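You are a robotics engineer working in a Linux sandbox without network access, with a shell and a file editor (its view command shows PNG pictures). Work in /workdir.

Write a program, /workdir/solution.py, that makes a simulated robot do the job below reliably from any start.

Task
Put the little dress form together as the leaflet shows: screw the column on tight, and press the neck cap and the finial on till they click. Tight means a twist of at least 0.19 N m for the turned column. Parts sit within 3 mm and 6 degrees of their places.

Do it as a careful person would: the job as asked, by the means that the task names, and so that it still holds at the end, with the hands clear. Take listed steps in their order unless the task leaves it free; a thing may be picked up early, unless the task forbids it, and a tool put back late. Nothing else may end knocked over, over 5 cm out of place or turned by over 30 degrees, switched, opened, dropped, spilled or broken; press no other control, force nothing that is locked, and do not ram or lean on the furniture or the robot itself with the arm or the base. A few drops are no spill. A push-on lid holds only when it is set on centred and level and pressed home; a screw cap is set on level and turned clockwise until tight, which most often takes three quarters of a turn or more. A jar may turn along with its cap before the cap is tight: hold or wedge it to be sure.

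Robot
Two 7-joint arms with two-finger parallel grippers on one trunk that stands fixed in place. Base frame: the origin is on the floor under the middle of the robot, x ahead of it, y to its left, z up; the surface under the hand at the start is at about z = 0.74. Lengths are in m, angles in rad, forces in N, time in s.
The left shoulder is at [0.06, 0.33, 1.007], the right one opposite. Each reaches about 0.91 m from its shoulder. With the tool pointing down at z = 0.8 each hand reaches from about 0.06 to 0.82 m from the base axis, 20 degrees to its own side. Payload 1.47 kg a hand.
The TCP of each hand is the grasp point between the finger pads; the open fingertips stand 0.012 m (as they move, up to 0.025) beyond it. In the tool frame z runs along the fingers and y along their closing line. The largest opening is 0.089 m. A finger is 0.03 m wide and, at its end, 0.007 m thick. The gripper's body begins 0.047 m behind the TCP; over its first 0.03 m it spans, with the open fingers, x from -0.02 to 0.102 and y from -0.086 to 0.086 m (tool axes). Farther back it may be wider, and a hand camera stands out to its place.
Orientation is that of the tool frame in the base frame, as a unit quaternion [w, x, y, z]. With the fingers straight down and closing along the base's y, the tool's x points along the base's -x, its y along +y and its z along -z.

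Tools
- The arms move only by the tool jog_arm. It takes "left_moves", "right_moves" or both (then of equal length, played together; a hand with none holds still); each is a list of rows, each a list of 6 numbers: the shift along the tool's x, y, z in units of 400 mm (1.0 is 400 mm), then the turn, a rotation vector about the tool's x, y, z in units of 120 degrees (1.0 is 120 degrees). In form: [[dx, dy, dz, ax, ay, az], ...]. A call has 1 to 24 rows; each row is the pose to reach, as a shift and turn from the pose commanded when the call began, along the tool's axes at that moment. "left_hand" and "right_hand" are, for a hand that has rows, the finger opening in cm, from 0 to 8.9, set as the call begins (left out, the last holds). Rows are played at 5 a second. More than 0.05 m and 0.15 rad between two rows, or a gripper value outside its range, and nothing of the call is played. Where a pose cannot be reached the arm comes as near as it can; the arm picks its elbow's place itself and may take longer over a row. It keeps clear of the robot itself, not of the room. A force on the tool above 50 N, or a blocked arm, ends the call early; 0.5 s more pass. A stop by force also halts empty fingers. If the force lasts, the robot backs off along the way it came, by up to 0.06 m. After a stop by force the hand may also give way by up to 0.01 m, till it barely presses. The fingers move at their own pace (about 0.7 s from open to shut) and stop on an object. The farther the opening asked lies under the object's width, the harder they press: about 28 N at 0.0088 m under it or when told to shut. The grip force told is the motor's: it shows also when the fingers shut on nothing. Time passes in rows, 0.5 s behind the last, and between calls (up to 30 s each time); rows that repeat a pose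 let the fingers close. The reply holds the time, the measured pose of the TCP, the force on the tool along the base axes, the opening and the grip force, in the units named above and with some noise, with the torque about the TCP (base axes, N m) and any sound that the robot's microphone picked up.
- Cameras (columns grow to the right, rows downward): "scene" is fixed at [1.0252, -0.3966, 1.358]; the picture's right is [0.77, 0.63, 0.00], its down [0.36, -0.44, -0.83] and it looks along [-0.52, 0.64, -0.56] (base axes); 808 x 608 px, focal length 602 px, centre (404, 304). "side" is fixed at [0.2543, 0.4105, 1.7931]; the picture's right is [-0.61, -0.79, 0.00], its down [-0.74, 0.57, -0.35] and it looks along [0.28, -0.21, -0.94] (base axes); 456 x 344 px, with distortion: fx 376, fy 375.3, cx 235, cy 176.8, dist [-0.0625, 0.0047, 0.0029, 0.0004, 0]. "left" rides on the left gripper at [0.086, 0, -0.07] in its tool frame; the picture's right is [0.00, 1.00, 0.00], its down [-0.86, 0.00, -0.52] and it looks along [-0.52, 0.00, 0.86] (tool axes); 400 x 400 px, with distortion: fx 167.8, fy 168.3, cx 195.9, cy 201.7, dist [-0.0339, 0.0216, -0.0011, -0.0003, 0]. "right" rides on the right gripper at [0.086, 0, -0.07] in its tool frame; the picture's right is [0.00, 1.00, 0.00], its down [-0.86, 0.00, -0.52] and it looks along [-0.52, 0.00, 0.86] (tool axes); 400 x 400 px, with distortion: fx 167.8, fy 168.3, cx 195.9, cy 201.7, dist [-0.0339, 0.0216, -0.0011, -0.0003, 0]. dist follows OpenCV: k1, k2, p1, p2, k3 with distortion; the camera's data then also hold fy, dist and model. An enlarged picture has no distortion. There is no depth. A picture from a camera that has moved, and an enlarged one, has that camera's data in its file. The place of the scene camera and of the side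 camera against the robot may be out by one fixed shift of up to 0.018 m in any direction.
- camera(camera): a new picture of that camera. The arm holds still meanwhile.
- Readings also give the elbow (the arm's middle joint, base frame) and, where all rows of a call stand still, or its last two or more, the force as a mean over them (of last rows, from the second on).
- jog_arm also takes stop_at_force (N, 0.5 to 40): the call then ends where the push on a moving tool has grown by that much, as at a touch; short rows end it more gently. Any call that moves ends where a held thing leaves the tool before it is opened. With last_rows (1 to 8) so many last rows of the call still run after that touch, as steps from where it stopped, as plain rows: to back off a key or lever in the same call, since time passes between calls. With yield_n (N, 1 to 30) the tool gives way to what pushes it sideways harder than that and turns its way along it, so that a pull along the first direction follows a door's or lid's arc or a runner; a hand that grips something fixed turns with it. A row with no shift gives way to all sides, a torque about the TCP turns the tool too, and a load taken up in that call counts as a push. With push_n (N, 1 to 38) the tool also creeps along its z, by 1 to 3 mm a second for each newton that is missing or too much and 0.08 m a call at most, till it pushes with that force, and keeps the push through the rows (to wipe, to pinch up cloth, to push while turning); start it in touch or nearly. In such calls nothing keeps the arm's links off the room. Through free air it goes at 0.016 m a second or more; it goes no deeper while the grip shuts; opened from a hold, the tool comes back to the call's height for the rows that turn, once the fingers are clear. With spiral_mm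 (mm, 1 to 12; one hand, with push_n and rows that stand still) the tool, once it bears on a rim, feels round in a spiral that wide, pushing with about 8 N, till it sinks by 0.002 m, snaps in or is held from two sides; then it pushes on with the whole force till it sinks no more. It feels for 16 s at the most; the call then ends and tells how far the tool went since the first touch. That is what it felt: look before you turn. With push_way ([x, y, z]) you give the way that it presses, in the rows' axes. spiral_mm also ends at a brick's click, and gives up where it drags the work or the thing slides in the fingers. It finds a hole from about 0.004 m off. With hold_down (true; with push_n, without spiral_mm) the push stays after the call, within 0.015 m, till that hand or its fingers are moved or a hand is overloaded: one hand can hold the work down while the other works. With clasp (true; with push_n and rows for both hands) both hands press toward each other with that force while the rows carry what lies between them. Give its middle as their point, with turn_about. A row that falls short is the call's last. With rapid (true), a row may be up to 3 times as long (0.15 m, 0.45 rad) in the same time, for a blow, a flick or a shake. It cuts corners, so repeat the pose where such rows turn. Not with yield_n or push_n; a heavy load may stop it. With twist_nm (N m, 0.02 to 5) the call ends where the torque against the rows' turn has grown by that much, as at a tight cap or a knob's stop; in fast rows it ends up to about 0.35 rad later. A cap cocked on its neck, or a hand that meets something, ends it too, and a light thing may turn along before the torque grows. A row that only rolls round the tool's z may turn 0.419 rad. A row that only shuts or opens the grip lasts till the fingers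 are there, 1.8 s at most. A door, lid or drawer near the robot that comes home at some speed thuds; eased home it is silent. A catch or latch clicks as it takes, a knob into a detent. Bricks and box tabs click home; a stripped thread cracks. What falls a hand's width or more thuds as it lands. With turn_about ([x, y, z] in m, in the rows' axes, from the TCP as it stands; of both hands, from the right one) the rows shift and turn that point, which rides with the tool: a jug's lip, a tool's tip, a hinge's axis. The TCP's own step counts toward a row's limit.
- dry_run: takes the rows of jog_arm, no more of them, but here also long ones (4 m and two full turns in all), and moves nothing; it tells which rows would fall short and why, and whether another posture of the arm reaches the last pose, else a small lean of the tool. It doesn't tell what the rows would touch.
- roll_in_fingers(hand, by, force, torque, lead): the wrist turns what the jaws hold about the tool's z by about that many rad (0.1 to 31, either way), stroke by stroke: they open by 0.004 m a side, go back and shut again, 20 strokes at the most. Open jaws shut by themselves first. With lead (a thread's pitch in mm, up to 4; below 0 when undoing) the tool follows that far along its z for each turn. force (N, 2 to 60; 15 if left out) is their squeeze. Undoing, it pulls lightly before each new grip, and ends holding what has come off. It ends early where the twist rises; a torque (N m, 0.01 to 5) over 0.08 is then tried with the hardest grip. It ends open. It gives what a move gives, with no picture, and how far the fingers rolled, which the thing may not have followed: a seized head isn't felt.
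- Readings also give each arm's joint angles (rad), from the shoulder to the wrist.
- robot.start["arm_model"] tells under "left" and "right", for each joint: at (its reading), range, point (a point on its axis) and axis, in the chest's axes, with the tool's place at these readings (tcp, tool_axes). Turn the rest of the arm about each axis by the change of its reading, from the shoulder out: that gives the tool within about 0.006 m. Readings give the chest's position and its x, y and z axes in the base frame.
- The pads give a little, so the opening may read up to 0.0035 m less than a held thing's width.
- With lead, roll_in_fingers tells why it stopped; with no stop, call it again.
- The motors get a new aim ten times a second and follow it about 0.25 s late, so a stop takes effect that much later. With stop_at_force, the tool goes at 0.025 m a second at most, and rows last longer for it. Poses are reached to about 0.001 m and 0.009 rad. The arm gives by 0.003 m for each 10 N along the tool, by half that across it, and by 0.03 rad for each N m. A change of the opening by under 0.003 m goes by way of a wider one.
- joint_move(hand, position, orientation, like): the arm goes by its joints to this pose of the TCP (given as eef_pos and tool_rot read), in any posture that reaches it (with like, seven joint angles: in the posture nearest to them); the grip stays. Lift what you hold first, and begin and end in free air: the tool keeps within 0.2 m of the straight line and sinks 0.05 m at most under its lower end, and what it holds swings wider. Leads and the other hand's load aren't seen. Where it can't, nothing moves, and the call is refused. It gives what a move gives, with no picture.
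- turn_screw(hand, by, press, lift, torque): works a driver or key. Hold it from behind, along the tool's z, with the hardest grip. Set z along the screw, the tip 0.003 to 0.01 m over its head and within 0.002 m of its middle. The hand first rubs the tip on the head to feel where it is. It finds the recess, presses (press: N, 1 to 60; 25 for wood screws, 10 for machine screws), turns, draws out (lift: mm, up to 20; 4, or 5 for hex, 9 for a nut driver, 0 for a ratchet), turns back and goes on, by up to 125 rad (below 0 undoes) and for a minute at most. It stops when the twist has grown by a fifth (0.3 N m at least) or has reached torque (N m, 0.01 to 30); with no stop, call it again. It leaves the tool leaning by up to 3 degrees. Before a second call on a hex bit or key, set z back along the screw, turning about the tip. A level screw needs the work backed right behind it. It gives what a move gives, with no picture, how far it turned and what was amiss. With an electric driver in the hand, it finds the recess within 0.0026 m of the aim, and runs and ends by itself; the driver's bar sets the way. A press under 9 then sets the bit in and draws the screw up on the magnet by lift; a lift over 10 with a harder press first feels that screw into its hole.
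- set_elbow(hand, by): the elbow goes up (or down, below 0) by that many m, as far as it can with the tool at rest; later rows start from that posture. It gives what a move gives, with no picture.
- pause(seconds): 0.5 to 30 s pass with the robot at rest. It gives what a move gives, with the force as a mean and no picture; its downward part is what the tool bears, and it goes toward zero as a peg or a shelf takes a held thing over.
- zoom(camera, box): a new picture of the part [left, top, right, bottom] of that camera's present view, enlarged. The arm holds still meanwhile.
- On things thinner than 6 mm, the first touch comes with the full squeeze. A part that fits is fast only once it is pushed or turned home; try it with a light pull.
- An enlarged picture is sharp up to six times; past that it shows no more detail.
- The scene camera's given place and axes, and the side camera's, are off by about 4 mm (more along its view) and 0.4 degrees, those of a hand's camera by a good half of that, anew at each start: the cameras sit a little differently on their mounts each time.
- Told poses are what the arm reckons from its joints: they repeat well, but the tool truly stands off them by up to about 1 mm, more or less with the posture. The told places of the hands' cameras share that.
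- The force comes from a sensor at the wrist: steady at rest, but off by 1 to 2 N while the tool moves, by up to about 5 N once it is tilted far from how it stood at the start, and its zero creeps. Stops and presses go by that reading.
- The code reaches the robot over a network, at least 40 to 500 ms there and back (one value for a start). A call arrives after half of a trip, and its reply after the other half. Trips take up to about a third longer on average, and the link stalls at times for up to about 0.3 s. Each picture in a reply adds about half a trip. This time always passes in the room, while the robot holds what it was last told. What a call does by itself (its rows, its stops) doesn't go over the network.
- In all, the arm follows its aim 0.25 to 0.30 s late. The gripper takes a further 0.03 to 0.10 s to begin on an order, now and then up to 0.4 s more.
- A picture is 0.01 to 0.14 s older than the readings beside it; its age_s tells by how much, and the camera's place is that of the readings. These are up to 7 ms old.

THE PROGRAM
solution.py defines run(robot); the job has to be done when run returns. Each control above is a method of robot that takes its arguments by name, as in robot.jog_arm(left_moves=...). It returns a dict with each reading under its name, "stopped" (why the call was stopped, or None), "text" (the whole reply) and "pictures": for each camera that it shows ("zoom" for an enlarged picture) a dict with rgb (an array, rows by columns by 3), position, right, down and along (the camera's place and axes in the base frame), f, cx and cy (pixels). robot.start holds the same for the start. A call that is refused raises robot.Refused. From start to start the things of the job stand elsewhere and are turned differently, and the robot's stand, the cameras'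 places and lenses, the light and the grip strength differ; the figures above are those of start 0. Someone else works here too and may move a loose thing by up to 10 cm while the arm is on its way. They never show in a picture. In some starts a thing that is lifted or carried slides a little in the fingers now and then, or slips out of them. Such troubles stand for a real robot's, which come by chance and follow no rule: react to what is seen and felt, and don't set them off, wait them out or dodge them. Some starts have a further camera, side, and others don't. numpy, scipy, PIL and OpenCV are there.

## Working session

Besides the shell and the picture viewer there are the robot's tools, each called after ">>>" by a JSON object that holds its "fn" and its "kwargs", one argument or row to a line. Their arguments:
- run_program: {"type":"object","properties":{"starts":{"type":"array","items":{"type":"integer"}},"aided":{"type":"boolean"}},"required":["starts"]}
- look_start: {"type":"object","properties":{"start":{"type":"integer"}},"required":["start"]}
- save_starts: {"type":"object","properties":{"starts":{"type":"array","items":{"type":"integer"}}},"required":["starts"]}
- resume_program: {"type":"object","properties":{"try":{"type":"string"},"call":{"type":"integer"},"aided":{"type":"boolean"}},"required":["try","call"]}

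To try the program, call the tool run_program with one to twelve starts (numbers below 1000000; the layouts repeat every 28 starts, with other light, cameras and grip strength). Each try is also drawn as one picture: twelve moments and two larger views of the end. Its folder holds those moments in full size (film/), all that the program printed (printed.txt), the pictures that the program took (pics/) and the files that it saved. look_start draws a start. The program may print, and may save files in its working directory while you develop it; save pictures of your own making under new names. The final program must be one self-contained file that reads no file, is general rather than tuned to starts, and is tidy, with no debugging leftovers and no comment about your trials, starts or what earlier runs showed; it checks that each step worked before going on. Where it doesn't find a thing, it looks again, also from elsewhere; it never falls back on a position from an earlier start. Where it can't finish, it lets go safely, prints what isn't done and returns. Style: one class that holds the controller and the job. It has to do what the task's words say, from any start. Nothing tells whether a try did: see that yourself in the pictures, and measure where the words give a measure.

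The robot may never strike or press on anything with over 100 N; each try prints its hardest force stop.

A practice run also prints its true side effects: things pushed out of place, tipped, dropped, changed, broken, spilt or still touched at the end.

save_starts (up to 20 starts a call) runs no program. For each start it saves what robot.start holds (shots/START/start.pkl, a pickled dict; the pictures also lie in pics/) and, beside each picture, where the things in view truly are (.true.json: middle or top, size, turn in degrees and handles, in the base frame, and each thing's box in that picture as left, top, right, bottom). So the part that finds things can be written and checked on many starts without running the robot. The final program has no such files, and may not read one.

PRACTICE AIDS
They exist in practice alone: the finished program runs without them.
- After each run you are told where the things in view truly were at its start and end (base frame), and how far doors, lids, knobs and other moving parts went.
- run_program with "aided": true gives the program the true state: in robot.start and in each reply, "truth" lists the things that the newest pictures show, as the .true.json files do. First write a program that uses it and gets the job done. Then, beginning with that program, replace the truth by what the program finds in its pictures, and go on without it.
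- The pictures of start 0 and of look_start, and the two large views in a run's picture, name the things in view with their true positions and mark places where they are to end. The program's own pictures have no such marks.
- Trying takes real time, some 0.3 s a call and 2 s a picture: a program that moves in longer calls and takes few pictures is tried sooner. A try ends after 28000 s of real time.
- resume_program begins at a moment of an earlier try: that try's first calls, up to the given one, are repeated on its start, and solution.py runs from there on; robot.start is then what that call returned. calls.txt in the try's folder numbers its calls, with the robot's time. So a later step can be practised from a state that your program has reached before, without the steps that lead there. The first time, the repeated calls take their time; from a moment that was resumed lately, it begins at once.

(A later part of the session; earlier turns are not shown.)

```bash
cd /workdir && ls && cat solution.py && wc -l src/*.py && cat dev.py && cat build.py ed.py
```

```text
__pycache__
build.py
col.py
data.py
dev.py
dv.py
ed.py
exp1.py
exp2.py
job.py
lib.py
mont.py
off.py
pics
pk.py
plan0.py
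rect.py
runs
shots
solution.py
src
start0
t1.py
t10.py
t11.py
t12.py
t13.py
t14.py
t15.py
t16.py
t2.py
t3.py
t4.py
t5.py
t6.py
t7.py
t8.py
t9.py
tab.py
tmp
tune.py
import sys; sys.path.insert(0,'/workdir')
from exp2 import run
   324 src/a_shapes.py
   461 src/b_vision.py
   177 src/c_moving.py
   263 src/d_planning.py
   309 src/e_seeing.py
   450 src/f_job.py
  1984 total
import sys,time,pickle,traceback,json
sys.path.insert(0,'/workdir')
from job import *
import job as J
def short(n): return n.split()[0][:3]+n.split()[1][:3] if ' ' in n else n
def mm(v): return '['+' '.join('%.1f'%x for x in np.asarray(v)*1000)+']'
class Dev(DressFormJob):
    def __init__(s,robot):
        s.n=0; s.wall=1; s.T={}; s.fresh=set(); s.logf=open('log.txt','w',buffering=1); s.t0=time.process_time(); s.np=0; s.notes=[]
        super().__init__(robot)
        pickle.dump(robot.start,open('start.pkl','wb'))
    def log(s,*a): print('%d t%.0f'%(s.n,s.readings['t']),*a,file=s.logf)
    def call(s,name,**k):
        s.n+=1; e0=s.read('elbow'); r=super().call(name,**k)
        if r.get('truth') is not None and r.get('pictures'):
            s.fresh={t['name'] for t in r['truth']}
            for t in r['truth']: s.T[t['name']]=t
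        extra=[l for l in r['text'].split('\n') if l and not l.startswith(('left_','right_','t:','chest','zoom','picture'))]
        extra=[l for l in extra if 'joints allow' not in l and 'by as much as was asked' not in l]
        if name not in('zoom','set_elbow') and extra and (r['stopped'] or any(w in r['text'] for w in('heard','reach','leant','short'))): s.log('  !',name,s.hand,{a:b for a,b in k.items() if 'moves' not in a},' '.join(extra)[:170],'F',s.read('wrist_force'))
        if name=='set_elbow': s.log('  elbow',s.hand,e0.round(2),s.read('elbow').round(2),'ideal',elbow_of(wrist_of(s.tool(),s.shoulders[s.hand]),s.shoulders[s.hand]).round(2))
        s.wall=min(s.wall,s.table[1,1]-s.read('elbow','left')[1])
        return r
    def state(s):
        return dict(poses={i.name:None if i.pose is None else i.pose.copy() for i in (*s.parts,*s.boards,s.leaflet)},hand=s.hand,held=s.held and s.held.name,hold=s.hold,site=s.site,placed=s.placed,table=s.table,
            readings={k:v for k,v in s.readings.items() if k not in('pictures','truth','arm_model')},cams={h:(c.mount,c.mat) for h,c in s.cameras.items()},tight=s.tight,truth={k:v for k,v in s.T.items()},fresh=s.fresh)
    def view_of(s,p):
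        who=[f.name for f in traceback.extract_stack() if f.filename.endswith('job.py') and f.name not in('look','view_of')][-1]
        d=s.state(); d['pic']=dict(p,rgb=cv2.imencode('.png',p['rgb'])[1]); pickle.dump(d,open('s%03d_%s.pkl'%(s.n,who),'wb')); s.np+=1
        return super().view_of(p)
    def err(s,it,pose=None):
        pose=it.pose if pose is None else pose
        if pose is None: return 'NONE'
        if it.name not in s.T: return 'at'+mm(apply(pose,it.centre))+' t%.1f'%np.degrees(lean_of(pose))
        t=s.T[it.name]; e=apply(pose,it.centre)-t['centre']; y=''
        if getattr(it,'ways',1) is not None: y=' y%.1f'%np.degrees(wrap(2*(heading(pose[:3,0])-np.radians(t['yaw'])))/2)
        return ('' if it.name in s.fresh else '~')+'e'+mm(e)+' t%.1f/%s'%(np.degrees(lean_of(pose)),t.get('tilt'))+y
    def survey(s):
        super().survey(); s.log('table',s.table.round(3).ravel(),'cam',[mm(c.mount[:3,3]) for c in s.cameras.values()])
        for i in (*s.parts,*s.boards,s.leaflet): s.log('  ',short(i.name),s.err(i))
    def choose_site(s):
        w=super().choose_site(); s.log('site',s.site[:2,3].round(3),round(np.degrees(heading(s.site[:3,0]))),[i.name for i in w]); return w
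    def plan(s,item,to_seat):
        t=time.process_time(); g=super().plan(item,to_seat)
        if g: s.log('plan',short(item.name),g.hand,g.aim.kind,'c%.1f'%g.cost,'tilt%.0f'%np.degrees(np.arccos(min(1,-g.tool[2,2]))),'roll%.0f'%np.degrees(wrap(yaw_of(g.tool)-heading(g.tool[:3,3]-s.shoulders[g.hand]))),'tip',mm(apply(inverse(g.hold),Z*finger_reach(item.width))),'cpu%.0f'%(time.process_time()-t))
        else: s.log('plan',short(item.name),'NONE')
        return g
    def recognise(s,item,view):
        r=super().recognise(item,view); s.log('  recognise',short(item.name),s.err(item),['%.2f/%.0f'%(x.overlap,np.degrees(lean_of(x.pose))) for x in r]); return r
    def confirm(s,item,g,v):
        r=super().confirm(item,g,v); s.log('  confirm',r,s.err(item),'sc%.2f'%s.score(item,v[-1])); return r
    def score(s,item,v): return fit(item,item.pose,[v],leeway(0.05,0.05),s.known(item),0.5*MM).score
    def measure_hold(s,v):
        b=s.hold
        try: super().measure_hold(v)
        finally:
            d=inverse(b)@s.hold; s.log('  hold w%.1f f%.0f'%(s.opening()*1000,s.read('finger_force')),'d',mm(apply(s.hold,s.held.centre)-apply(b,s.held.centre)),'r%.1f'%np.degrees(length(turn_of(d))),s.err(s.held),'sc%.2f'%s.score(s.held,v))
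    def find_foot(s,v,*a):
        b=s.parts[0].pose; r=super().find_foot(v,*a); s.log('  foot',r,'d',mm((s.parts[0].pose-b)[:3,3]),s.err(s.parts[0]),'sc%.2f'%s.score(s.parts[0],v[-1])); return r
    def find_guide(s,g,v):
        b=g.pose; r=super().find_guide(g,v); s.log('  guide',short(g.name),r,'d',mm((g.pose-b)[:3,3]),s.err(g),'sc%.2f'%s.score(g,v[-1])); return r
    def lower(s,goal):
        s.goal=goal
        try: super().lower(goal)
        finally: s.goal=None
    goal=None
    def steadying_grasp(s,*a,**k):
        t=time.process_time(); g=super().steadying_grasp(*a,**k)
        s.log('  holder',*((g.item.name,g.hand,'c%.1f'%g.cost,'tilt%.0f'%np.degrees(np.arccos(min(1,-g.tool[2,2]))),'camz%.2f'%g.tool[2,0],'tip',mm(apply(inverse(g.hold),Z*finger_reach(0.018)))) if g else ['NONE']),'cpu%.0f'%(time.process_time()-t)); return g
    def free_sector(s):
        r=super().free_sector(); s.log('  sector',np.round(r,1)); return r
    def press(s):
        s.goal=s.seat_of(s.held,0)
        try: super().press()
        finally: s.goal=None
    def feel(s,g,f,*a,**k):
        r=super().feel(g,f,*a,**k)
        if s.goal is not None and s.held: s.log('  feel',f,r,'above%.1f'%(s.above(s.goal)*1000),'off',mm((s.held.pose-s.goal)[:2,3]),'F',s.read('wrist_force'))
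        return r
    def roll(s,by,step=0.4,**k):
        r=super().roll(by,step,**k); s.log('  roll %.2f'%by,k,'z%.1f'%(s.tool()[2,3]*1000),'xy',mm(s.tool()[:2,3]),'T',s.read('wrist_torque')[2],'F',s.read('wrist_force'),'w%.1f'%(s.opening()*1000),'oF',s.read('wrist_force',s.other_hand())); return r
    def check_seated(s,item):
        try: super().check_seated(item)
        finally: s.log('  seated',short(item.name),s.err(item),'z',s.T.get(item.name,{}).get('foot_top_z'))
    def search(s,item):
        s.log('search',item.name)
        try: super().search(item)
        finally: s.log('  found',s.err(item))
    def recover(s):
        e=sys.exc_info()[1]; s.log('SETBACK',e,[f.name for f in traceback.extract_tb(e.__traceback__) if f.filename.endswith('job.py')][-4:]); s.notes.append(str(e)); super().recover()
def run(robot,cls=Dev):
    d=cls(robot); J.print=d.log
    try: d.assemble()
    except BaseException as e:
        d.log(traceback.format_exc()); print('CRASH',repr(e)[:150])
    d.log('END placed',d.placed,'cpu%.0f'%(time.process_time()-d.t0),'pics',d.np,'wall%.2f'%d.wall)
    print('placed',d.placed,'setbacks',d.notes)
def restore(f):
    d=pickle.load(open(f,'rb')); j=DressFormJob(Record(start=pickle.load(open(f.rsplit('/',1)[0]+'/start.pkl','rb'))))
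    j.readings.update(d['readings']); j.hand,j.hold,j.site,j.placed,j.table=d['hand'],d['hold'],d['site'],d['placed'],d['table']
    for i in (*j.parts,*j.boards,j.leaflet):
        i.pose=d['poses'][i.name]
        if i.name==d['held']: j.held=i
    for h,(e,m) in d['cams'].items(): j.cameras[h].mount,j.cameras[h].mat=e,m
    j.T=d['truth']; j.fresh=d['fresh']; v=j.view_of(dict(d['pic'],rgb=cv2.imdecode(d['pic']['rgb'],1))); return j,v
def resumed(robot,f,cls=Dev):
    d=pickle.load(open(f,'rb')); now=robot.start; robot.start=pickle.load(open(f.rsplit('/',1)[0]+'/start.pkl','rb')); j=cls(robot); J.print=j.log
    j.readings.update(d['readings']); j.readings.update(now); j.hand,j.hold,j.site,j.placed,j.table=d['hand'],d['hold'],d['site'],d['placed'],d['table']
    for i in (*j.parts,*j.boards,j.leaflet):
        i.pose=d['poses'][i.name]
        if i.name==d['held']: j.held=i
    for h,(e,m) in d['cams'].items(): j.cameras[h].mount,j.cameras[h].mat=e,m
    j.tight=d.get('tight',j.placed>4); j.T=d['truth']; j.n=int(f.rsplit('/',1)[1][1:4]); return j
import glob,sys
s=''.join(open(f).read() for f in sorted(glob.glob('/workdir/src/[a-z]_*.py')))
open('/workdir/job.py','w').write(s)
if 'final' in sys.argv: open('/workdir/solution.py','w').write(s)
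def sub(f,a,b,n=1):
    s=open(f).read(); assert s.count(a)==n,(f,a,s.count(a)); open(f,'w').write(s.replace(a,b))
def between(f,a,b,new):
    s=open(f).read(); i=s.index(a); k=s.index(b,i) if b else len(s); open(f,'w').write(s[:i]+new+s[k:])
A,B,C,D,E,F=['/workdir/src/'+n for n in('a_shapes.py','b_vision.py','c_moving.py','d_planning.py','e_seeing.py','f_job.py')]
```

```bash
cd /workdir && cat src/a_shapes.py src/b_vision.py
```

```text
"""Put the table dress form together as its leaflet shows.

Every thing is modelled as a union of convex pieces. The hand cameras find the
parts by fitting those models to outlines in their pictures, and the same models
keep the hands clear of what stands about. Each part is picked up, measured in
the fingers, brought over its place and lowered by feel.
"""
from collections import Counter
from contextlib import contextmanager, suppress
from functools import lru_cache
from itertools import permutations, product
from types import SimpleNamespace as Record

import cv2
import numpy as np
from scipy.spatial import ConvexHull
from scipy.spatial.transform import Rotation

MM = 0.001
DEG = np.pi / 180
TABLE = 0.74
BOARD = 8 * MM
X, Y, Z = np.eye(3)


# ---------------------------------------------------------------- poses

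def frame(place=(0, 0, 0), axes=np.eye(3)):
    pose = np.eye(4)
    pose[:3, :3], pose[:3, 3] = axes, place
    return pose


def turn(vector):
    return Rotation.from_rotvec(vector).as_matrix()


def turn_of(axes):
    return Rotation.from_matrix(axes[:3, :3]).as_rotvec()


def apply(pose, points):
    return np.asarray(points) @ pose[:3, :3].T + pose[:3, 3]


def inverse(poses):
    return np.linalg.inv(poses)


def shifted(pose, by):
    return frame(by) @ pose


def turned(pose, vector, pivot):
    rotation = turn(vector)
    return frame(pivot - rotation @ pivot, rotation) @ pose


def spun(pose, angle):
    """A pose, turned about its own z."""
    return pose @ frame(axes=turn(Z * angle))


def length(vectors):
    return np.sqrt(np.einsum('...k,...k', vectors, vectors))


def unit(vectors):
    return vectors / np.maximum(length(vectors), 1e-12)[..., None]


def wrap(angle):
    return (angle + np.pi) % (2 * np.pi) - np.pi


def heading(vectors):
    return np.arctan2(vectors[..., 1], vectors[..., 0])


def ramp(value, start, end):
    return np.clip((value - start) / (end - start), 0, 1)


def swing(start, goal):
    """The shortest rotation vector that takes one direction to another."""
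    axis = np.cross(start, goal)
    return unit(axis) * np.arctan2(length(axis), start @ goal)


# ---------------------------------------------------------------- shapes (tables in mm)

def piece(stuff, points):
    points = np.reshape(points, (-1, 3)) * MM
    hull = ConvexHull(points)
    return Record(stuff=stuff, points=points[hull.vertices], planes=np.unique(hull.equations.round(7), axis=0))


def block(stuff, xs, ys, zs):
    return piece(stuff, list(product(xs, ys, zs)))


def ring(radius, z, depth=None, ahead=0, at=(0, 0)):
    """A section: a circle or, with a depth of its own, a full oval."""
    angle = np.arange(40) * np.pi / 20
    points = np.c_[np.cos(angle), np.sin(angle)]
    power = 2.4 if depth and radius > 1.2 * depth else 2
    points /= (abs(points) ** power).sum(1, keepdims=True) ** (1 / power)
    return np.c_[points * (radius, depth or radius) + at + (0, ahead), np.full(40, z)]


def lathe(stuff, *profile, at=(0, 0)):
    return piece(stuff, [ring(*section, at=at) for section in profile])


def rim(*section, sunk=0.4, kind='rim', at=(0, 0)):
    """A line round the axis that shows in pictures; it may lie a little sunk under the surface."""
    points = ring(*section, at=at) * MM
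    return Record(points=points, along=unit(np.roll(points, -1, 0) - np.roll(points, 1, 0)), sunk=sunk * MM, kind=kind)


def creases(xs, z):
    """Lines across a foot, at the edges of its notch."""
    return [Record(points=np.linspace((x, -8, z), (x, 8, z), 21) * MM, along=np.tile(Y, (21, 1)), sunk=0.5 * MM, kind='rim')
            for x in xs]


def hole(bore, mouth, face, inward):
    depth = mouth - bore
    return [rim(mouth, face), rim(bore, face + inward * depth, sunk=1.5 * depth)]


def slab(*outline):
    """A piece of a foot: its side outline, 18 mm wide, with eased edges."""
    outline = np.array(outline, float)
    eased = outline + 0.5 * np.sign(outline.mean(0) - outline) * [0, 1]
    return piece('wood', [(x, side * y, z) for points, y in ((outline, 8.5), (eased, 9))
                          for x, z in points for side in (-1, 1)])


def foot(bridge):
    arm = [(9.4, 3), (9.4, 23), (30, 23), (56, 17.7), (70, 13.3), (75, 8.3), (75, 3)]
    toe = [(55, 4), (59, 0), (75, 0), (75, 4)]
    return [slab(*np.multiply(outline, (side, 1))) for side in (-1, 1) for outline in (arm, toe)] + \
           [slab(*product((-11, 11), bridge))]


def thing(name, pieces, rims=(), **facts):
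    points = np.vstack([p.points for p in pieces])
    low, high = points.min(0), points.max(0)
    centre = (low + high) / 2
    return Record(name=name, pieces=pieces, rims=rims, points=points, low=low, high=high, centre=centre,
                  radius=length(points - centre).max(), stuff=pieces[0].stuff, pose=None,
                  planes=np.vstack([p.planes for p in pieces]),
                  firsts=np.cumsum([0] + [len(p.planes) for p in pieces[:-1]]), **facts)


def posed(item, pose):
    return Record(**{**vars(item), 'pose': pose})


def outside(item, points):
    """How far points, given in a thing's own frame, lie outside it."""
    return np.maximum.reduceat(points @ item.planes[:, :3].T + item.planes[:, 3], item.firsts, axis=1).min(1)


def skinned(item, pieces=None):
    """Give a thing a cloud of points on its surface."""
    spacing, cloud = max(3.5 * MM, item.radius / 22), []
    for solid in pieces or item.pieces:
        spans = [np.linspace(a, b, int((b - a) / spacing) + 2) for a, b in zip(solid.points.min(0), solid.points.max(0))]
        grid = np.stack(np.meshgrid(*spans), -1).reshape(-1, 3)
        depths = grid @ solid.planes[:, :3].T + solid.planes[:, 3]
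        near = abs(depths.max(1)) < 0.6 * spacing
        normals = solid.planes[depths[near].argmax(1), :3]
        points = grid[near] - normals * depths[near].max(1, keepdims=True)
        cloud.append(points[outside(item, points + normals * MM) > 0])
    cloud = np.vstack(cloud)
    item.cloud = cloud[np.unique((cloud / spacing * 1.3).round(), axis=0, return_index=True)[1]]
    return item


# Sections of the torso: half width, height, half depth, and how far each is set ahead.
TORSO = [(38.2, 0, 27, -1.3), (38.6, 14, 27.6, -1.7), (37, 22, 26.5, -1.4), (34.1, 31, 24.2, -0.8),
         (28.1, 43, 20.5, 0.4), (26.5, 53, 19.3, 0.4), (27.2, 61, 19, 0), (29.7, 71, 20.8, 0.6),
         (32.4, 81, 23.5, 1.9), (33.9, 90, 26.3, 3.7), (35.1, 99, 25.3, 1.9), (37.5, 111, 21.8, -0.3),
         (38.7, 123, 17.1, -0.8), (37.5, 126, 15.5, -0.7), (30.1, 130, 13.9, -0.9), (12.4, 137, 11.8, -0.4),
         (11.6, 141), (11.45, 149.6)]


def grip(low, high, out=0):
    """Where the pads may take a part: a line along its axis, or set out from it."""
    return np.linspace((out, 0, low), (out, 0, high), 15) * MM


def part(name, pieces, rims, width, grips, rests, seat, mouth, guide, ways=None, either_end=False, joint=None):
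    """Rests are the angles about its x at which it can lie. Its bottom meets the stand at the height
    mouth and ends at seat; guide is the earlier part that it goes onto or into. Ways are the turns
    against the studded foot in which it may end, where that matters."""
    return skinned(thing(name, pieces, rims, width=width * MM, grips=grips, rests=np.array(rests) * DEG, seat=seat * MM,
                         mouth=mouth * MM, guide=guide, ways=ways and np.array(ways) * DEG, either_end=either_end,
                         joint=joint, holds={}))


def make_parts():
    """The parts in the leaflet's order, each in a frame with its origin under its axis."""
    foot_grips = [grip(6, top, side * out) for out, top in ((30, 22), (46, 19), (64, 15)) for side in (-1, 1)]
    column = [lathe('wood', (12.9, 0), (13.5, 0.6), (13.5, 7.5), (11.5, 10)), lathe('wood', (11.5, 9.5), (11.5, 12)),
              lathe('wood', (11.5, 11.5), (13.2, 16), (13.2, 42), (11.5, 46)),
              lathe('wood', (11.5, 46), (12.95, 48), (12.95, 51.4), (12.4, 52))]
    torso = [lathe('linen', a, b) for a, b in zip(TORSO, TORSO[1:])] + [lathe('wood', (11.45, 149.6), (11.45, 150))]
    cap = [lathe('wood', (13.3, 9.9), (13.9, 10.5), (13.9, 18.7), (11.5, 21)), lathe('wood', (4, 0), (4.9, 1), (4.9, 10.5))]
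    finial = [lathe('brass', (4.9, 12), (8.7, 15.9), (8.7, 24.8), (2.9, 30.1), (1, 30.5)),
              lathe('brass', (6.9, 8), (6.9, 10), (4.8, 12.1)), lathe('brass', (2.3, 0), (2.9, 0.7), (2.9, 8.5))]
    return [
        part('studded foot', foot((3, 12.7)) + [lathe('steel', (2.9, 12.7), (2.9, 40.7), (2.1, 41.5))],
             creases((-9.4, 9.4), 23) + [rim(2.5, 41.2)],
             18, foot_grips, (0, 90), seat=0, mouth=0, guide=None, ways=(0, 180)),
        part('cross foot', foot((13, 23)), [rim(3.7, 23), rim(3.7, 13)] + creases((-9.4, 9.4), 3),
             18, foot_grips, (0, 90, 180), seat=0, mouth=28.5, guide=0, ways=(90, -90)),
        part('brass rosette', [lathe('brass', (15.4, 0), (15.9, 0.5), (15.9, 8.5), (15.4, 9))],
             [rim(15.85, 8.8), rim(15.85, 0.2)] + hole(3.55, 4.75, 9, -1) + hole(3.55, 4.75, 0, 1),
             32, [grip(0.5, 8.5)], (0, 25, 90), seat=23, mouth=41.5, guide=0, either_end=True),
        part('turned column', column, [rim(12.9, 51.8), rim(13.2, 0.2), rim(3.3, 0)] + hole(5.2, 6.5, 52, -1),
             26.5, [grip(20, 42)], (0, 90, 180), seat=32, mouth=41.5, guide=0, joint='thread'),
        part('steel pole', [lathe('steel', (4.1, 0), (4.95, 0.85), (4.95, 91.15), (4.1, 92))], [rim(4.1, 92), rim(4.1, 0)],
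             10, [grip(62, 90), grip(42, 70)], (0, 90), seat=60, mouth=84, guide=3, either_end=True),
        part('brass sleeve', [lathe('brass', (8.4, 0), (8.9, 0.5), (8.9, 21.5), (8.4, 22))],
             [rim(8.85, 21.8), rim(8.85, 0.2)] + hole(5.4, 6.5, 22, -1) + hole(5.4, 6.5, 0, 1),
             18, [grip(2, 21.5)], (0, 90), seat=84, mouth=152, guide=4, either_end=True),
        part('linen torso', torso, hole(5.25, 6.2, 150, -1) + [rim(*TORSO[k], sunk=1.5, kind='band') for k in (1, 5, 9)],
             23.2, [grip(139, 150)], (0, 89, -91), seat=106, mouth=152, guide=4, ways=(0, 180)),
        part('neck cap', cap, hole(3.2, 4.15, 21, -1),
             28, [grip(10.5, 18.7)], (0, 46, 90, 180), seat=246, mouth=256, guide=6, joint='snap'),
        part('brass finial', finial, [rim(2.9, 30.1)],
             17.8, [grip(16, 25)], (0, 90, 105), seat=259, mouth=267, guide=7, joint='snap'),
    ]


def make_cross(studded, crossing):
    """The two feet, put together."""
    across = [piece('wood', solid.points[:, (1, 0, 2)] / MM) for solid in crossing.pieces]
    return thing('feet', studded.pieces + across)


HOLDER = (-66, 62)


def make_board(name, wide, deep, tubes):
    """A board with tubes on it: place, radius, bore and height of each."""
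    posts = [lathe('white', (radius, 8), (radius, top), at=at) for at, radius, _, top in tubes]
    board = thing(name, [block('white', (-wide, wide), (-deep, deep), (0, 8))] + posts,
                  [rim(bore, top, at=at) for at, _, bore, top in tubes if bore])
    return skinned(board, posts)


def make_boards():
    return [make_board('stand parts board', 100, 100, [(HOLDER, 11, 5.5, 30), ((-4, 56), 2.5, 0, 22)]),
            make_board('torso board', 90, 70, [((52, 30), 11, 5.4, 20), ((52, -36), 8, 3.4, 20)])]


def make_leaflet():
    side = [(-96, 0), (-96, 5), (55, 265), (60, 263), (96, 0)]
    return skinned(thing('leaflet', [piece('white', [(x, y, z) for x in (-210, 210) for y, z in side])]))


# Pad, plate and rib of a finger: half width, corner radius, inner and outer face, set back from the tip.
FINGER = [(14.8, 3.1, 0, 2.2, 1.1), (16, 3.6, 2, 6.9, 0), (8.1, 8, 6.7, 13.9, 7)]


def finger_reach(width):
    """How far the fingertips stand beyond the TCP at this opening."""
    return 0.055 * np.cos(np.arcsin((width / 2 - 0.00894) / 0.055)) - 0.03004


@lru_cache(None)
def make_fingers(width):
    gap, tip = width / 2 / MM + 0.05, finger_reach(width) / MM
    angle = np.linspace(0, np.pi / 2, 5)
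    pieces = []
    for side, (half, corner, inner, outer, back) in product((-1, 1), FINGER):
        end = np.c_[half - corner + corner * np.cos(angle), tip - back - corner + corner * np.sin(angle)]
        pieces.append(piece('black', [(hand * x, side * (gap + y), z) for x, z in [*end, (half, tip - 42)]
                                      for hand in (-1, 1) for y in (inner, outer)]))
    return thing('fingers', pieces)


@lru_cache(None)
def make_hand(width):
    """The gripper with its camera and wrist, in the tool frame, drawn a little large."""
    gap, tip = width / 2 / MM, finger_reach(width) / MM
    ends = [(16, tip - 3), (13.5, tip), (16, tip - 42)]
    links = [(0, tip - 38), (17, tip - 28), (51, tip - 60), (51, tip - 80), (0, tip - 80)]
    pieces, edges = [], []
    for side in (-1, 1):
        pieces += [piece('black', [(s * x, side * (gap + y), z) for x, z in ends for s in (-1, 1) for y in (0, 7)]),
                   block('black', (-8, 8), (side * gap, side * (gap + 14)), (tip - 42, tip - 7)),
                   piece('black', [(x, side * (gap + y), z) for y, z in links for x in (-15, 15)])]
        edges += [(x, side * (gap + y), tip) for x in np.linspace(-9, 9, 5) for y in (0, 7)]
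    lens = [(71, -76), (92, -63), (108, -86), (87, -100)]
    pieces += [piece('white', [*product((-22, 28), (-52, 52), [-47]), *product((-38, 38), (-52, 52), (-100, -150))]),
               block('black', (-58, -30), (-22, 22), (-119, -78)),
               piece('black', [(x, y, z) for x, z in lens for y in (-14, 14)]),
               piece('black', [(x, y, z) for x, z in [(75, -78), (90, -98), (35, -130), (30, -105)] for y in (-14, 14)]),
               piece('white', [ring(50, z)[::5] for z in (-150, -290)])]
    hand = thing('hand', pieces)
    hand.points = np.vstack([hand.points, np.array(edges) * MM])
    return hand


@lru_cache(None)
def make_body(width):
    """The gripper as a thing to keep clear of; with no width, the space that it takes as it rolls, without its camera."""
    whirl = thing('hand', [lathe('white', (52, -290), (70, -150), (72, -36), (36, 25))])
    return skinned(posed(make_hand(width), None) if width else whirl)


@lru_cache(None)
def make_forearm():
    ball = unit(np.array([way for way in product((-1.0, 0, 1), repeat=3) if any(way)])) * 60
    return skinned(thing('forearm', [piece('white', [ball, ball + 351 * Z])]))


def make_arm(tool, width, wrist, elbow):
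    return [posed(make_body(width), tool), posed(make_forearm(), frame(wrist, turn(swing(Z, elbow - wrist))))]


# ---------------------------------------------------------------- pictures

# Where each material lies in log (red / green, blue / green), reckoned from the mat's own tint.
TINTS = {
    'mat': [((0, 0), (0.03, 0))],
    'white': [((0.16, 0.13), (0.25, 0.05))],
    'linen': [((0.24, -0.04), (0.33, -0.1))],
    'wood': [((0.39, -0.03), (0.7, -0.4)), ((0.34, -0.16), (0.52, -0.24))],
    'brass': [((0.06, -0.28), (0.25, -1.3)), ((0.17, -0.26), (0.35, -1.3)), ((0.27, -0.28), (0.55, -1.1))],
< truncated lines 336-490 >
...spots=spots[keep], out=out[keep], stuff=stuff[keep], spacing=spacing, share=len(keep) / whole)


def find_edges(view, edges, reach):
    """Across each expected edge: where the picture has edges, and how well they suit."""
    pixel = np.median(length(edges.spots - view.eye)) / view.f
    count = int(reach / pixel) + 5
    offsets = np.arange(-count, count + 1) * pixel
    centre = project(view, edges.spots)
    across = project(view, edges.spots + edges.out * pixel) - centre
    lines = centre[:, None] + across[:, None] * np.arange(-count, count + 1)[:, None]
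    aside = unit(across[:, None, ::-1] * [1, -1]) * 1.5
    profile = sum(sample(view.tones, lines + k * aside) for k in (-1, 0, 1)) / 3
    slope = length(np.gradient(profile, axis=1))
    bands = edges.stuff == 'band'
    red = profile[bands, :, 1] - 0.7 * profile[bands, :, 2]
    half = int(0.7 * MM / pixel) + 2
    slope[bands] = 0.5 * np.maximum(red - (np.roll(red, half, 1) + np.roll(red, -half, 1)) / 2, 0)
    before, after = np.roll(slope, 1, 1), np.roll(slope, -1, 1)
    place = offsets + pixel * np.clip((after - before) / (4 * slope - 2 * before - 2 * after + 1e-9), -0.5, 0.5)
    worth = (slope > before) & (slope >= after) & in_picture(view, lines)
    worth = worth * slope ** 2 / (slope ** 2 + 0.03 ** 2)
    worth[:, :4] = worth[:, -4:] = 0
    for stuff in set(edges.stuff):
        rows = edges.stuff == stuff
        if stuff in view.like:
            like = cv2.blur(sample(view.like[stuff], lines[rows]), (3, 1))
            inside, beyond = np.roll(like, 3, 1), np.roll(like, -3, 1)
            worth[rows] *= 0.1 + inside * (0.9 - 0.6 * beyond)
    return place, worth, pixel


def leeway(shift, twist, axes=np.eye(3)):
    """How firmly a pose is known, from its spreads along and about the given axes."""
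    both = np.kron(np.eye(2), axes[:3, :3])
    spreads = np.r_[np.broadcast_to(shift, 3) * MM, np.broadcast_to(twist, 3) * DEG]
    return both @ np.diag(spreads ** -2.0) @ both.T


def fit(item, pose, views, firmness, others=(), reach=4 * MM, slack=0.25 * MM, pivot=None):
    """Move a model from a first guess till its edges lie on those in the views."""
    pivot = item.centre if pivot is None else pivot
    moved = np.zeros(6)
    for span in (reach, max(reach / 2.5, 2 * slack), 2 * slack):
        centre, rows = apply(pose, pivot), []
        for view in views:
            edges = edges_of(posed(item, pose), view, others)
            if edges:
                place, worth, pixel = find_edges(view, edges, 1.5 * span)
                lever = np.c_[edges.out, np.cross(edges.spots - centre, edges.out)]
                rows.append((lever, place, worth, np.hypot(slack, 0.6 * pixel), edges))
        if not rows:
            return Record(pose=pose, score=0.0, merit=0.0, seen=0.0)
        step = np.zeros(6)
        for width in span * np.array([0.7, 0.6, 0.5, 0.4, 0.3]):
            matrix, pull, support = firmness.copy(), -firmness @ moved, []
            for lever, place, worth, noise, edges in rows:
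                weights = worth * np.exp(-0.5 * ((place - (lever @ step)[:, None]) / max(width, 1.5 * noise)) ** 2)
                best = np.arange(len(place)), weights.argmax(1)
                support.append(weights[best])
                weighed = lever.T * weights[best] * min(1, edges.spacing / (8 * MM)) / noise ** 2
                matrix, pull = matrix + weighed @ lever, pull + weighed @ place[best]
            step = np.linalg.solve(matrix, pull)
        pose, moved = shifted(turned(pose, step[3:], centre), step[:3]), moved + step
        support, outline = np.concatenate(support), np.concatenate([row[4].stuff == item.stuff for row in rows])
        result = Record(pose=pose, score=support.mean(), merit=support.sum() / (0.4 + 0.6 * outline).sum(),
                        seen=max(row[4].share for row in rows))
    return result


def match(item, poses, view, others, radius):
    """Slide each pose, on its level, to where its silhouette best covers the thing's material."""
    centre = apply(poses[0], item.centre)
    pixel = length(centre - view.eye) / view.f
    scale = min(1.0, pixel / max(0.7 * MM, item.radius / 40))
    half = (1.25 * (radius + item.radius) + 6 * MM) / pixel
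    corner, size = project(view, centre) - half, np.full(2, int(2 * half * scale))
    window = np.c_[np.eye(2), -corner] * scale
    clear = cv2.warpAffine(1 - covered(view, [*others, *view.hand]), window, tuple(size)).astype(np.float32)
    like = cv2.warpAffine(view.like[item.stuff], window, tuple(size)) * clear
    reach, found = max(1, int(radius / pixel * scale)), []
    for pose in poses:
        mask = silhouette([project(view, apply(pose, p.points)) for p in item.pieces], corner, size, scale)
        mask = mask[reach:-reach, reach:-reach].astype(np.float32)
        border = cv2.dilate(mask, np.ones((9, 9))) - mask
        x, y = cv2.minMaxLoc(cv2.matchTemplate(like - 0.4 * clear, mask - 0.2 * border, cv2.TM_CCORR))[3]
        under = np.s_[y:y + len(mask), x:x + len(mask)]
        whole = (mask * (0.2 + 0.8 * clear[under]) + border * like[under]).sum() + 1
        middle = apply(pose, item.centre)
        there = on_level(view, project(view, middle) + (np.array([x, y]) - reach) / scale, middle[2])
        found.append(Record(pose=shifted(pose, there - middle), overlap=(mask * like[under]).sum() / whole))
    return sorted(found, key=lambda f: -f.overlap)


def blobs(view, stuff, others, table):
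    """Patches of one material on the table that the known things do not explain: middle and area of each."""
    known = cv2.dilate(covered(view, [*others, *view.hand]), np.ones((7, 7)))
    spots = on_level(view, np.dstack(np.meshgrid(*map(np.arange, view.size))), TABLE)[..., :2]
    within = ((spots > table[0]) & (spots < table[1])).all(-1)
    mask = np.uint8((cv2.blur(view.like[stuff], (3, 3)) > 0.45) & (known == 0) & within)
    _, _, facts, middles = cv2.connectedComponentsWithStats(cv2.morphologyEx(mask, cv2.MORPH_CLOSE, np.ones((5, 5))))
    return [(middle, fact[cv2.CC_STAT_AREA]) for middle, fact in zip(middles[1:], facts[1:])]


# The table's top as a grid of cells, for a map of where the mat shows.
CELL = 4 * MM
CELLS = np.dstack([*np.mgrid[0.2:1.2:CELL, -0.9:0.9:CELL], np.full((250, 450), TABLE)])


def mat_map(views):
    shown = np.zeros(CELLS.shape[:2], np.float32)
    for view in views:
        pixels = project(view, CELLS)
        usable = in_picture(view, pixels) & (pixels[..., 1] < view.middle[1] + 0.3 * view.f)
        shown = np.maximum(shown, sample(view.like['mat'], pixels) * usable)
    return shown


def extent_of(views):
    """The lowest and highest x and y at which the mat shows."""
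    shown = cv2.morphologyEx(np.uint8(mat_map(views) > 0.6), cv2.MORPH_OPEN, np.ones((9, 9)))
    return np.percentile(CELLS[shown > 0][:, :2], (0.2, 99.8), axis=0)


def find_patch(mat, low, high, yaws, open_behind=False):
    """The pose at which a rectangle best covers a gap in the mat's map, with mat round it."""
    count = int((length(np.maximum(abs(low), abs(high))) + 0.02) / CELL)
    grid = np.dstack(np.mgrid[-count:count + 1, -count:count + 1]) * CELL
    best = Record(score=-1)
    for yaw in yaws:
        local = grid @ turn(Z * yaw)[:2, :2]
        out = np.maximum(low - local, local - high).max(-1)
        inner, border = out < 0, (out > 0) & (out < 0.016) & ~(open_behind & (local[..., 1] > high[1]))
        _, score, _, at = cv2.minMaxLoc(cv2.matchTemplate(mat, np.float32(border / border.sum() - inner / inner.sum()),
                                                          cv2.TM_CCORR))
        if score > best.score:
            best = Record(score=score, pose=frame(CELLS[at[1] + count, at[0] + count], turn(Z * yaw)))
    return best


def apart(item, first, second):
    """The angle between two attitudes of a part, leaving aside turns that do not show."""
    if item.ways is None:
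        along = first[:3, 2] @ second[:3, 2]
        return np.arccos(np.clip(abs(along) if item.either_end else along, -1, 1))
    twins = (np.eye(3), np.diag([-1, -1, 1]))[:1 if item.stuff == 'linen' else 2]
    return min(length(turn_of(first[:3, :3] @ twin @ second[:3, :3].T)) for twin in twins)


def lean_of(pose):
    return np.arccos(np.clip(pose[2, 2], -1, 1))


def middle_of(item):
    return apply(item.pose, item.centre)


def cell_of(points):
    return tuple(np.moveaxis(np.clip(np.round((points - CELLS[0, 0])[..., :2] / CELL), 0, np.subtract(CELLS.shape[:2], 1)), -1, 0)
                 .astype(int))


# ---------------------------------------------------------------- arms

SIDES = {'left': 1, 'right': -1}
REACH = 0.632        # from shoulder to wrist
LIFT = 25 * MM       # how far a part is lifted before it is carried
HOVER = 12 * MM      # how far over its mouth a part is lined up
STANDOFF = 40 * MM   # how far back the hand waits before it goes round a part
SLACK = 14 * MM      # how much wider than a part the fingers open
AMPLE = 30 * MM      # room beyond which more is of no use
TIGHT = 0.25         # the twist at which the column is left, in N m


def aimed(place, yaw, lean=(0, 0)):
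    """A tool pose: fingers down and camera toward yaw, then leant about a level axis."""
    return frame(place, turn((*lean[:2], 0)) @ turn(Z * yaw) @ np.diag([1, -1, -1]))


def yaw_of(tools):
    x, z = tools[..., :3, 0], tools[..., :3, 2]
    return heading(x + z * x[..., 2:] / np.maximum(1 - z[..., 2:], 1e-6))


def backed(tool, by):
    return shifted(tool, -by * tool[:3, 2])


def wrist_of(tools, shoulder):
    place, z = tools[..., :3, 3], tools[..., :3, 2]
    out = (place - shoulder) * (1, 1, 0)
    return place - 0.247 * z - 0.076 * unit(out - z * (out * z).sum(-1, keepdims=True))


def elbow_of(wrist, shoulder):
    """Where the elbow is when it stands as high as it can."""
    span, line = length(wrist - shoulder)[..., None], unit(wrist - shoulder)
    along = np.clip((span ** 2 + 0.298 ** 2 - 0.351 ** 2) / (2 * span), -0.298, 0.298)
    return shoulder + along * line + np.sqrt(0.298 ** 2 - along ** 2) * unit(Z - line * line[..., 2:])


def off_line(points, start, end):
    share = np.clip((points - start) @ (end - start) / length(end - start) ** 2, 0, 1)
    return length(points - start - share[..., None] * (end - start))


def strain(tools, shoulder, leave=0):
    """How awkward tool poses are for the arm; without end beyond its limits, which a leave of 1 draws wider."""
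    tilt = np.arccos(np.clip(-tools[..., 2, 2], -1, 1))
    roll = abs(wrap(yaw_of(tools) - heading(tools[..., :3, 3] - shoulder)))
    stretch = length(wrist_of(tools, shoulder) - shoulder)
    camera_low = np.maximum(-tools[..., 2, 0], 0)
    cost = 0.6 * tilt + 1.2 * tilt ** 2 + 2 * camera_low ** 2 + 0.06 * roll ** 2 + ramp(stretch, REACH - 0.03, REACH) * 0.4
    within = (stretch < REACH + 6 * MM * leave) & (stretch > 0.2) & (tilt < (61 + 7 * leave) * DEG)
    return np.where(within & (roll < 2.7 - 0.5 * tilt + 0.15 * leave), cost, np.inf)


def between(start, goal, step):
    """Tool poses from one stance to another; a stance is place, lean and yaw."""
    change = goal - start
    count = int(max(length(change[:3]) / step, (length(change[3:5]) + abs(change[5])) / 0.135)) + 1
    return [aimed(stance[:3], stance[5], stance[3:5]) for stance in np.linspace(start, goal, count + 1)[1:]]


def crowding(room, leave=0):
    """What it costs to work with so little room."""
    return np.where(room < (3 - 4 * leave) * MM, np.inf, np.maximum(1.5 - room / (10 * MM), 0) ** 2)


def distance_to(model, poses, points):
    """How near a model comes to the points in any of these poses."""
    least = AMPLE
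    for back in inverse(np.array(poses)):
        local = apply(back, points)
        local = local[((local > model.low - least) & (local < model.high + least)).all(1)]
        least = outside(model, local).min(initial=least)
        if least <= 0:
            break
    return least


def cloud_of(things):
    return np.vstack([np.empty((0, 3)), *(apply(item.pose, item.cloud) for item in things)])


# The frame in which a foot that lies on its side is gripped, and its grips there.
SIDEWAYS = frame(13 * MM * Z, turn(X * np.pi / 2))
SIDE_GRIPS = [grip(-8, 8, out) for out in (-32, 32)]


def holds_on(item, pitch, sideways):
    """Tool poses in a grip's frame, closing along its y at this pitch, and what each costs for its small grip."""
    if (pitch, sideways) not in item.holds:
        grips, cloud = (SIDE_GRIPS, apply(inverse(SIDEWAYS), item.cloud)) if sideways else (item.grips, item.cloud)
        axes, tip, tools, costs = turn(Y * pitch) @ np.diag([-1, 1, -1]), finger_reach(item.width), [], []
        for line, aside, depth in product(grips, (0, -5, 5, -10, 10), (-4, -1, 1, 2.5, 4, 6, 8, 11, 15, 20)):
            middle = line.mean(0)
            tool = frame(middle - axes @ (aside * MM, 0, tip - depth * MM), axes)
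            x, _, z = ((line - tool[:3, 3]) @ axes).T
            inside = np.minimum(14.8 * MM - abs(x), tip - 1.1 * MM - z)
            pad = ramp(inside, 0, 1.5 * MM).mean() * length(line[-1] - line[0])
            if pad > 3 * MM and distance_to(make_hand(item.width + 5 * MM), [tool], cloud) > 1.2 * MM:
                lever = abs(middle[0]) / 0.1 + 0.3 * (middle[0] * axes[0, 0] > 0)
                tools.append(tool)
                costs.append(8 * MM / pad + abs(aside) / 25 + abs(depth) / 80 + lever)
        item.holds[pitch, sideways] = np.reshape(tools, (-1, 4, 4)), np.array(costs)
    return item.holds[pitch, sideways]


def is_foot(item):
    return item.name.endswith('foot')


def grasps_on(item, cants):
    """All grasps from above: tool pose, hold, cost, and a number for the tool's attitude.

    Cant is a tilt across the pads that the part gives way to.
    """
    poses = [item.pose, item.pose @ turned(frame(), X * np.pi, item.centre)][:1 + item.either_end]
    spins = (0, np.pi) if is_foot(item) else heading(item.pose[2]) + np.arange(24) * 15 * DEG
    found = [(np.empty((0, 4, 4)), np.empty((0, 4, 4)), [], [])]
    for pose, spin, sideways in product(poses, spins, range(1 + is_foot(item))):
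        base = spun(pose @ SIDEWAYS if sideways else pose, spin)
        own = frame() if item.ways is None else inverse(pose) @ base
        for pitch, cant in product(np.arange(-180, 180, 7.5) * DEG, cants):
            if base[2, :3] @ (np.sin(pitch) * np.cos(cant), -np.sin(cant), np.cos(pitch) * np.cos(cant)) > 0.48:
                holds, costs = holds_on(item, pitch, sideways)
                axis = base[:3, :3] @ (np.cos(pitch), 0, -np.sin(pitch))
                tools = turned(base, axis * cant, apply(pose, item.grips[0].mean(0) * Z)) @ holds
                costs = costs + 3 * abs(cant) + 2 * tools[:, 2, 1] ** 2
                found.append((tools, inverse(own @ holds), costs, np.full(len(costs), len(found))))
    return map(np.concatenate, zip(*found))


def cheapest(grasps):
    return min(filter(None, grasps), key=lambda grasp: grasp.cost, default=None)
```

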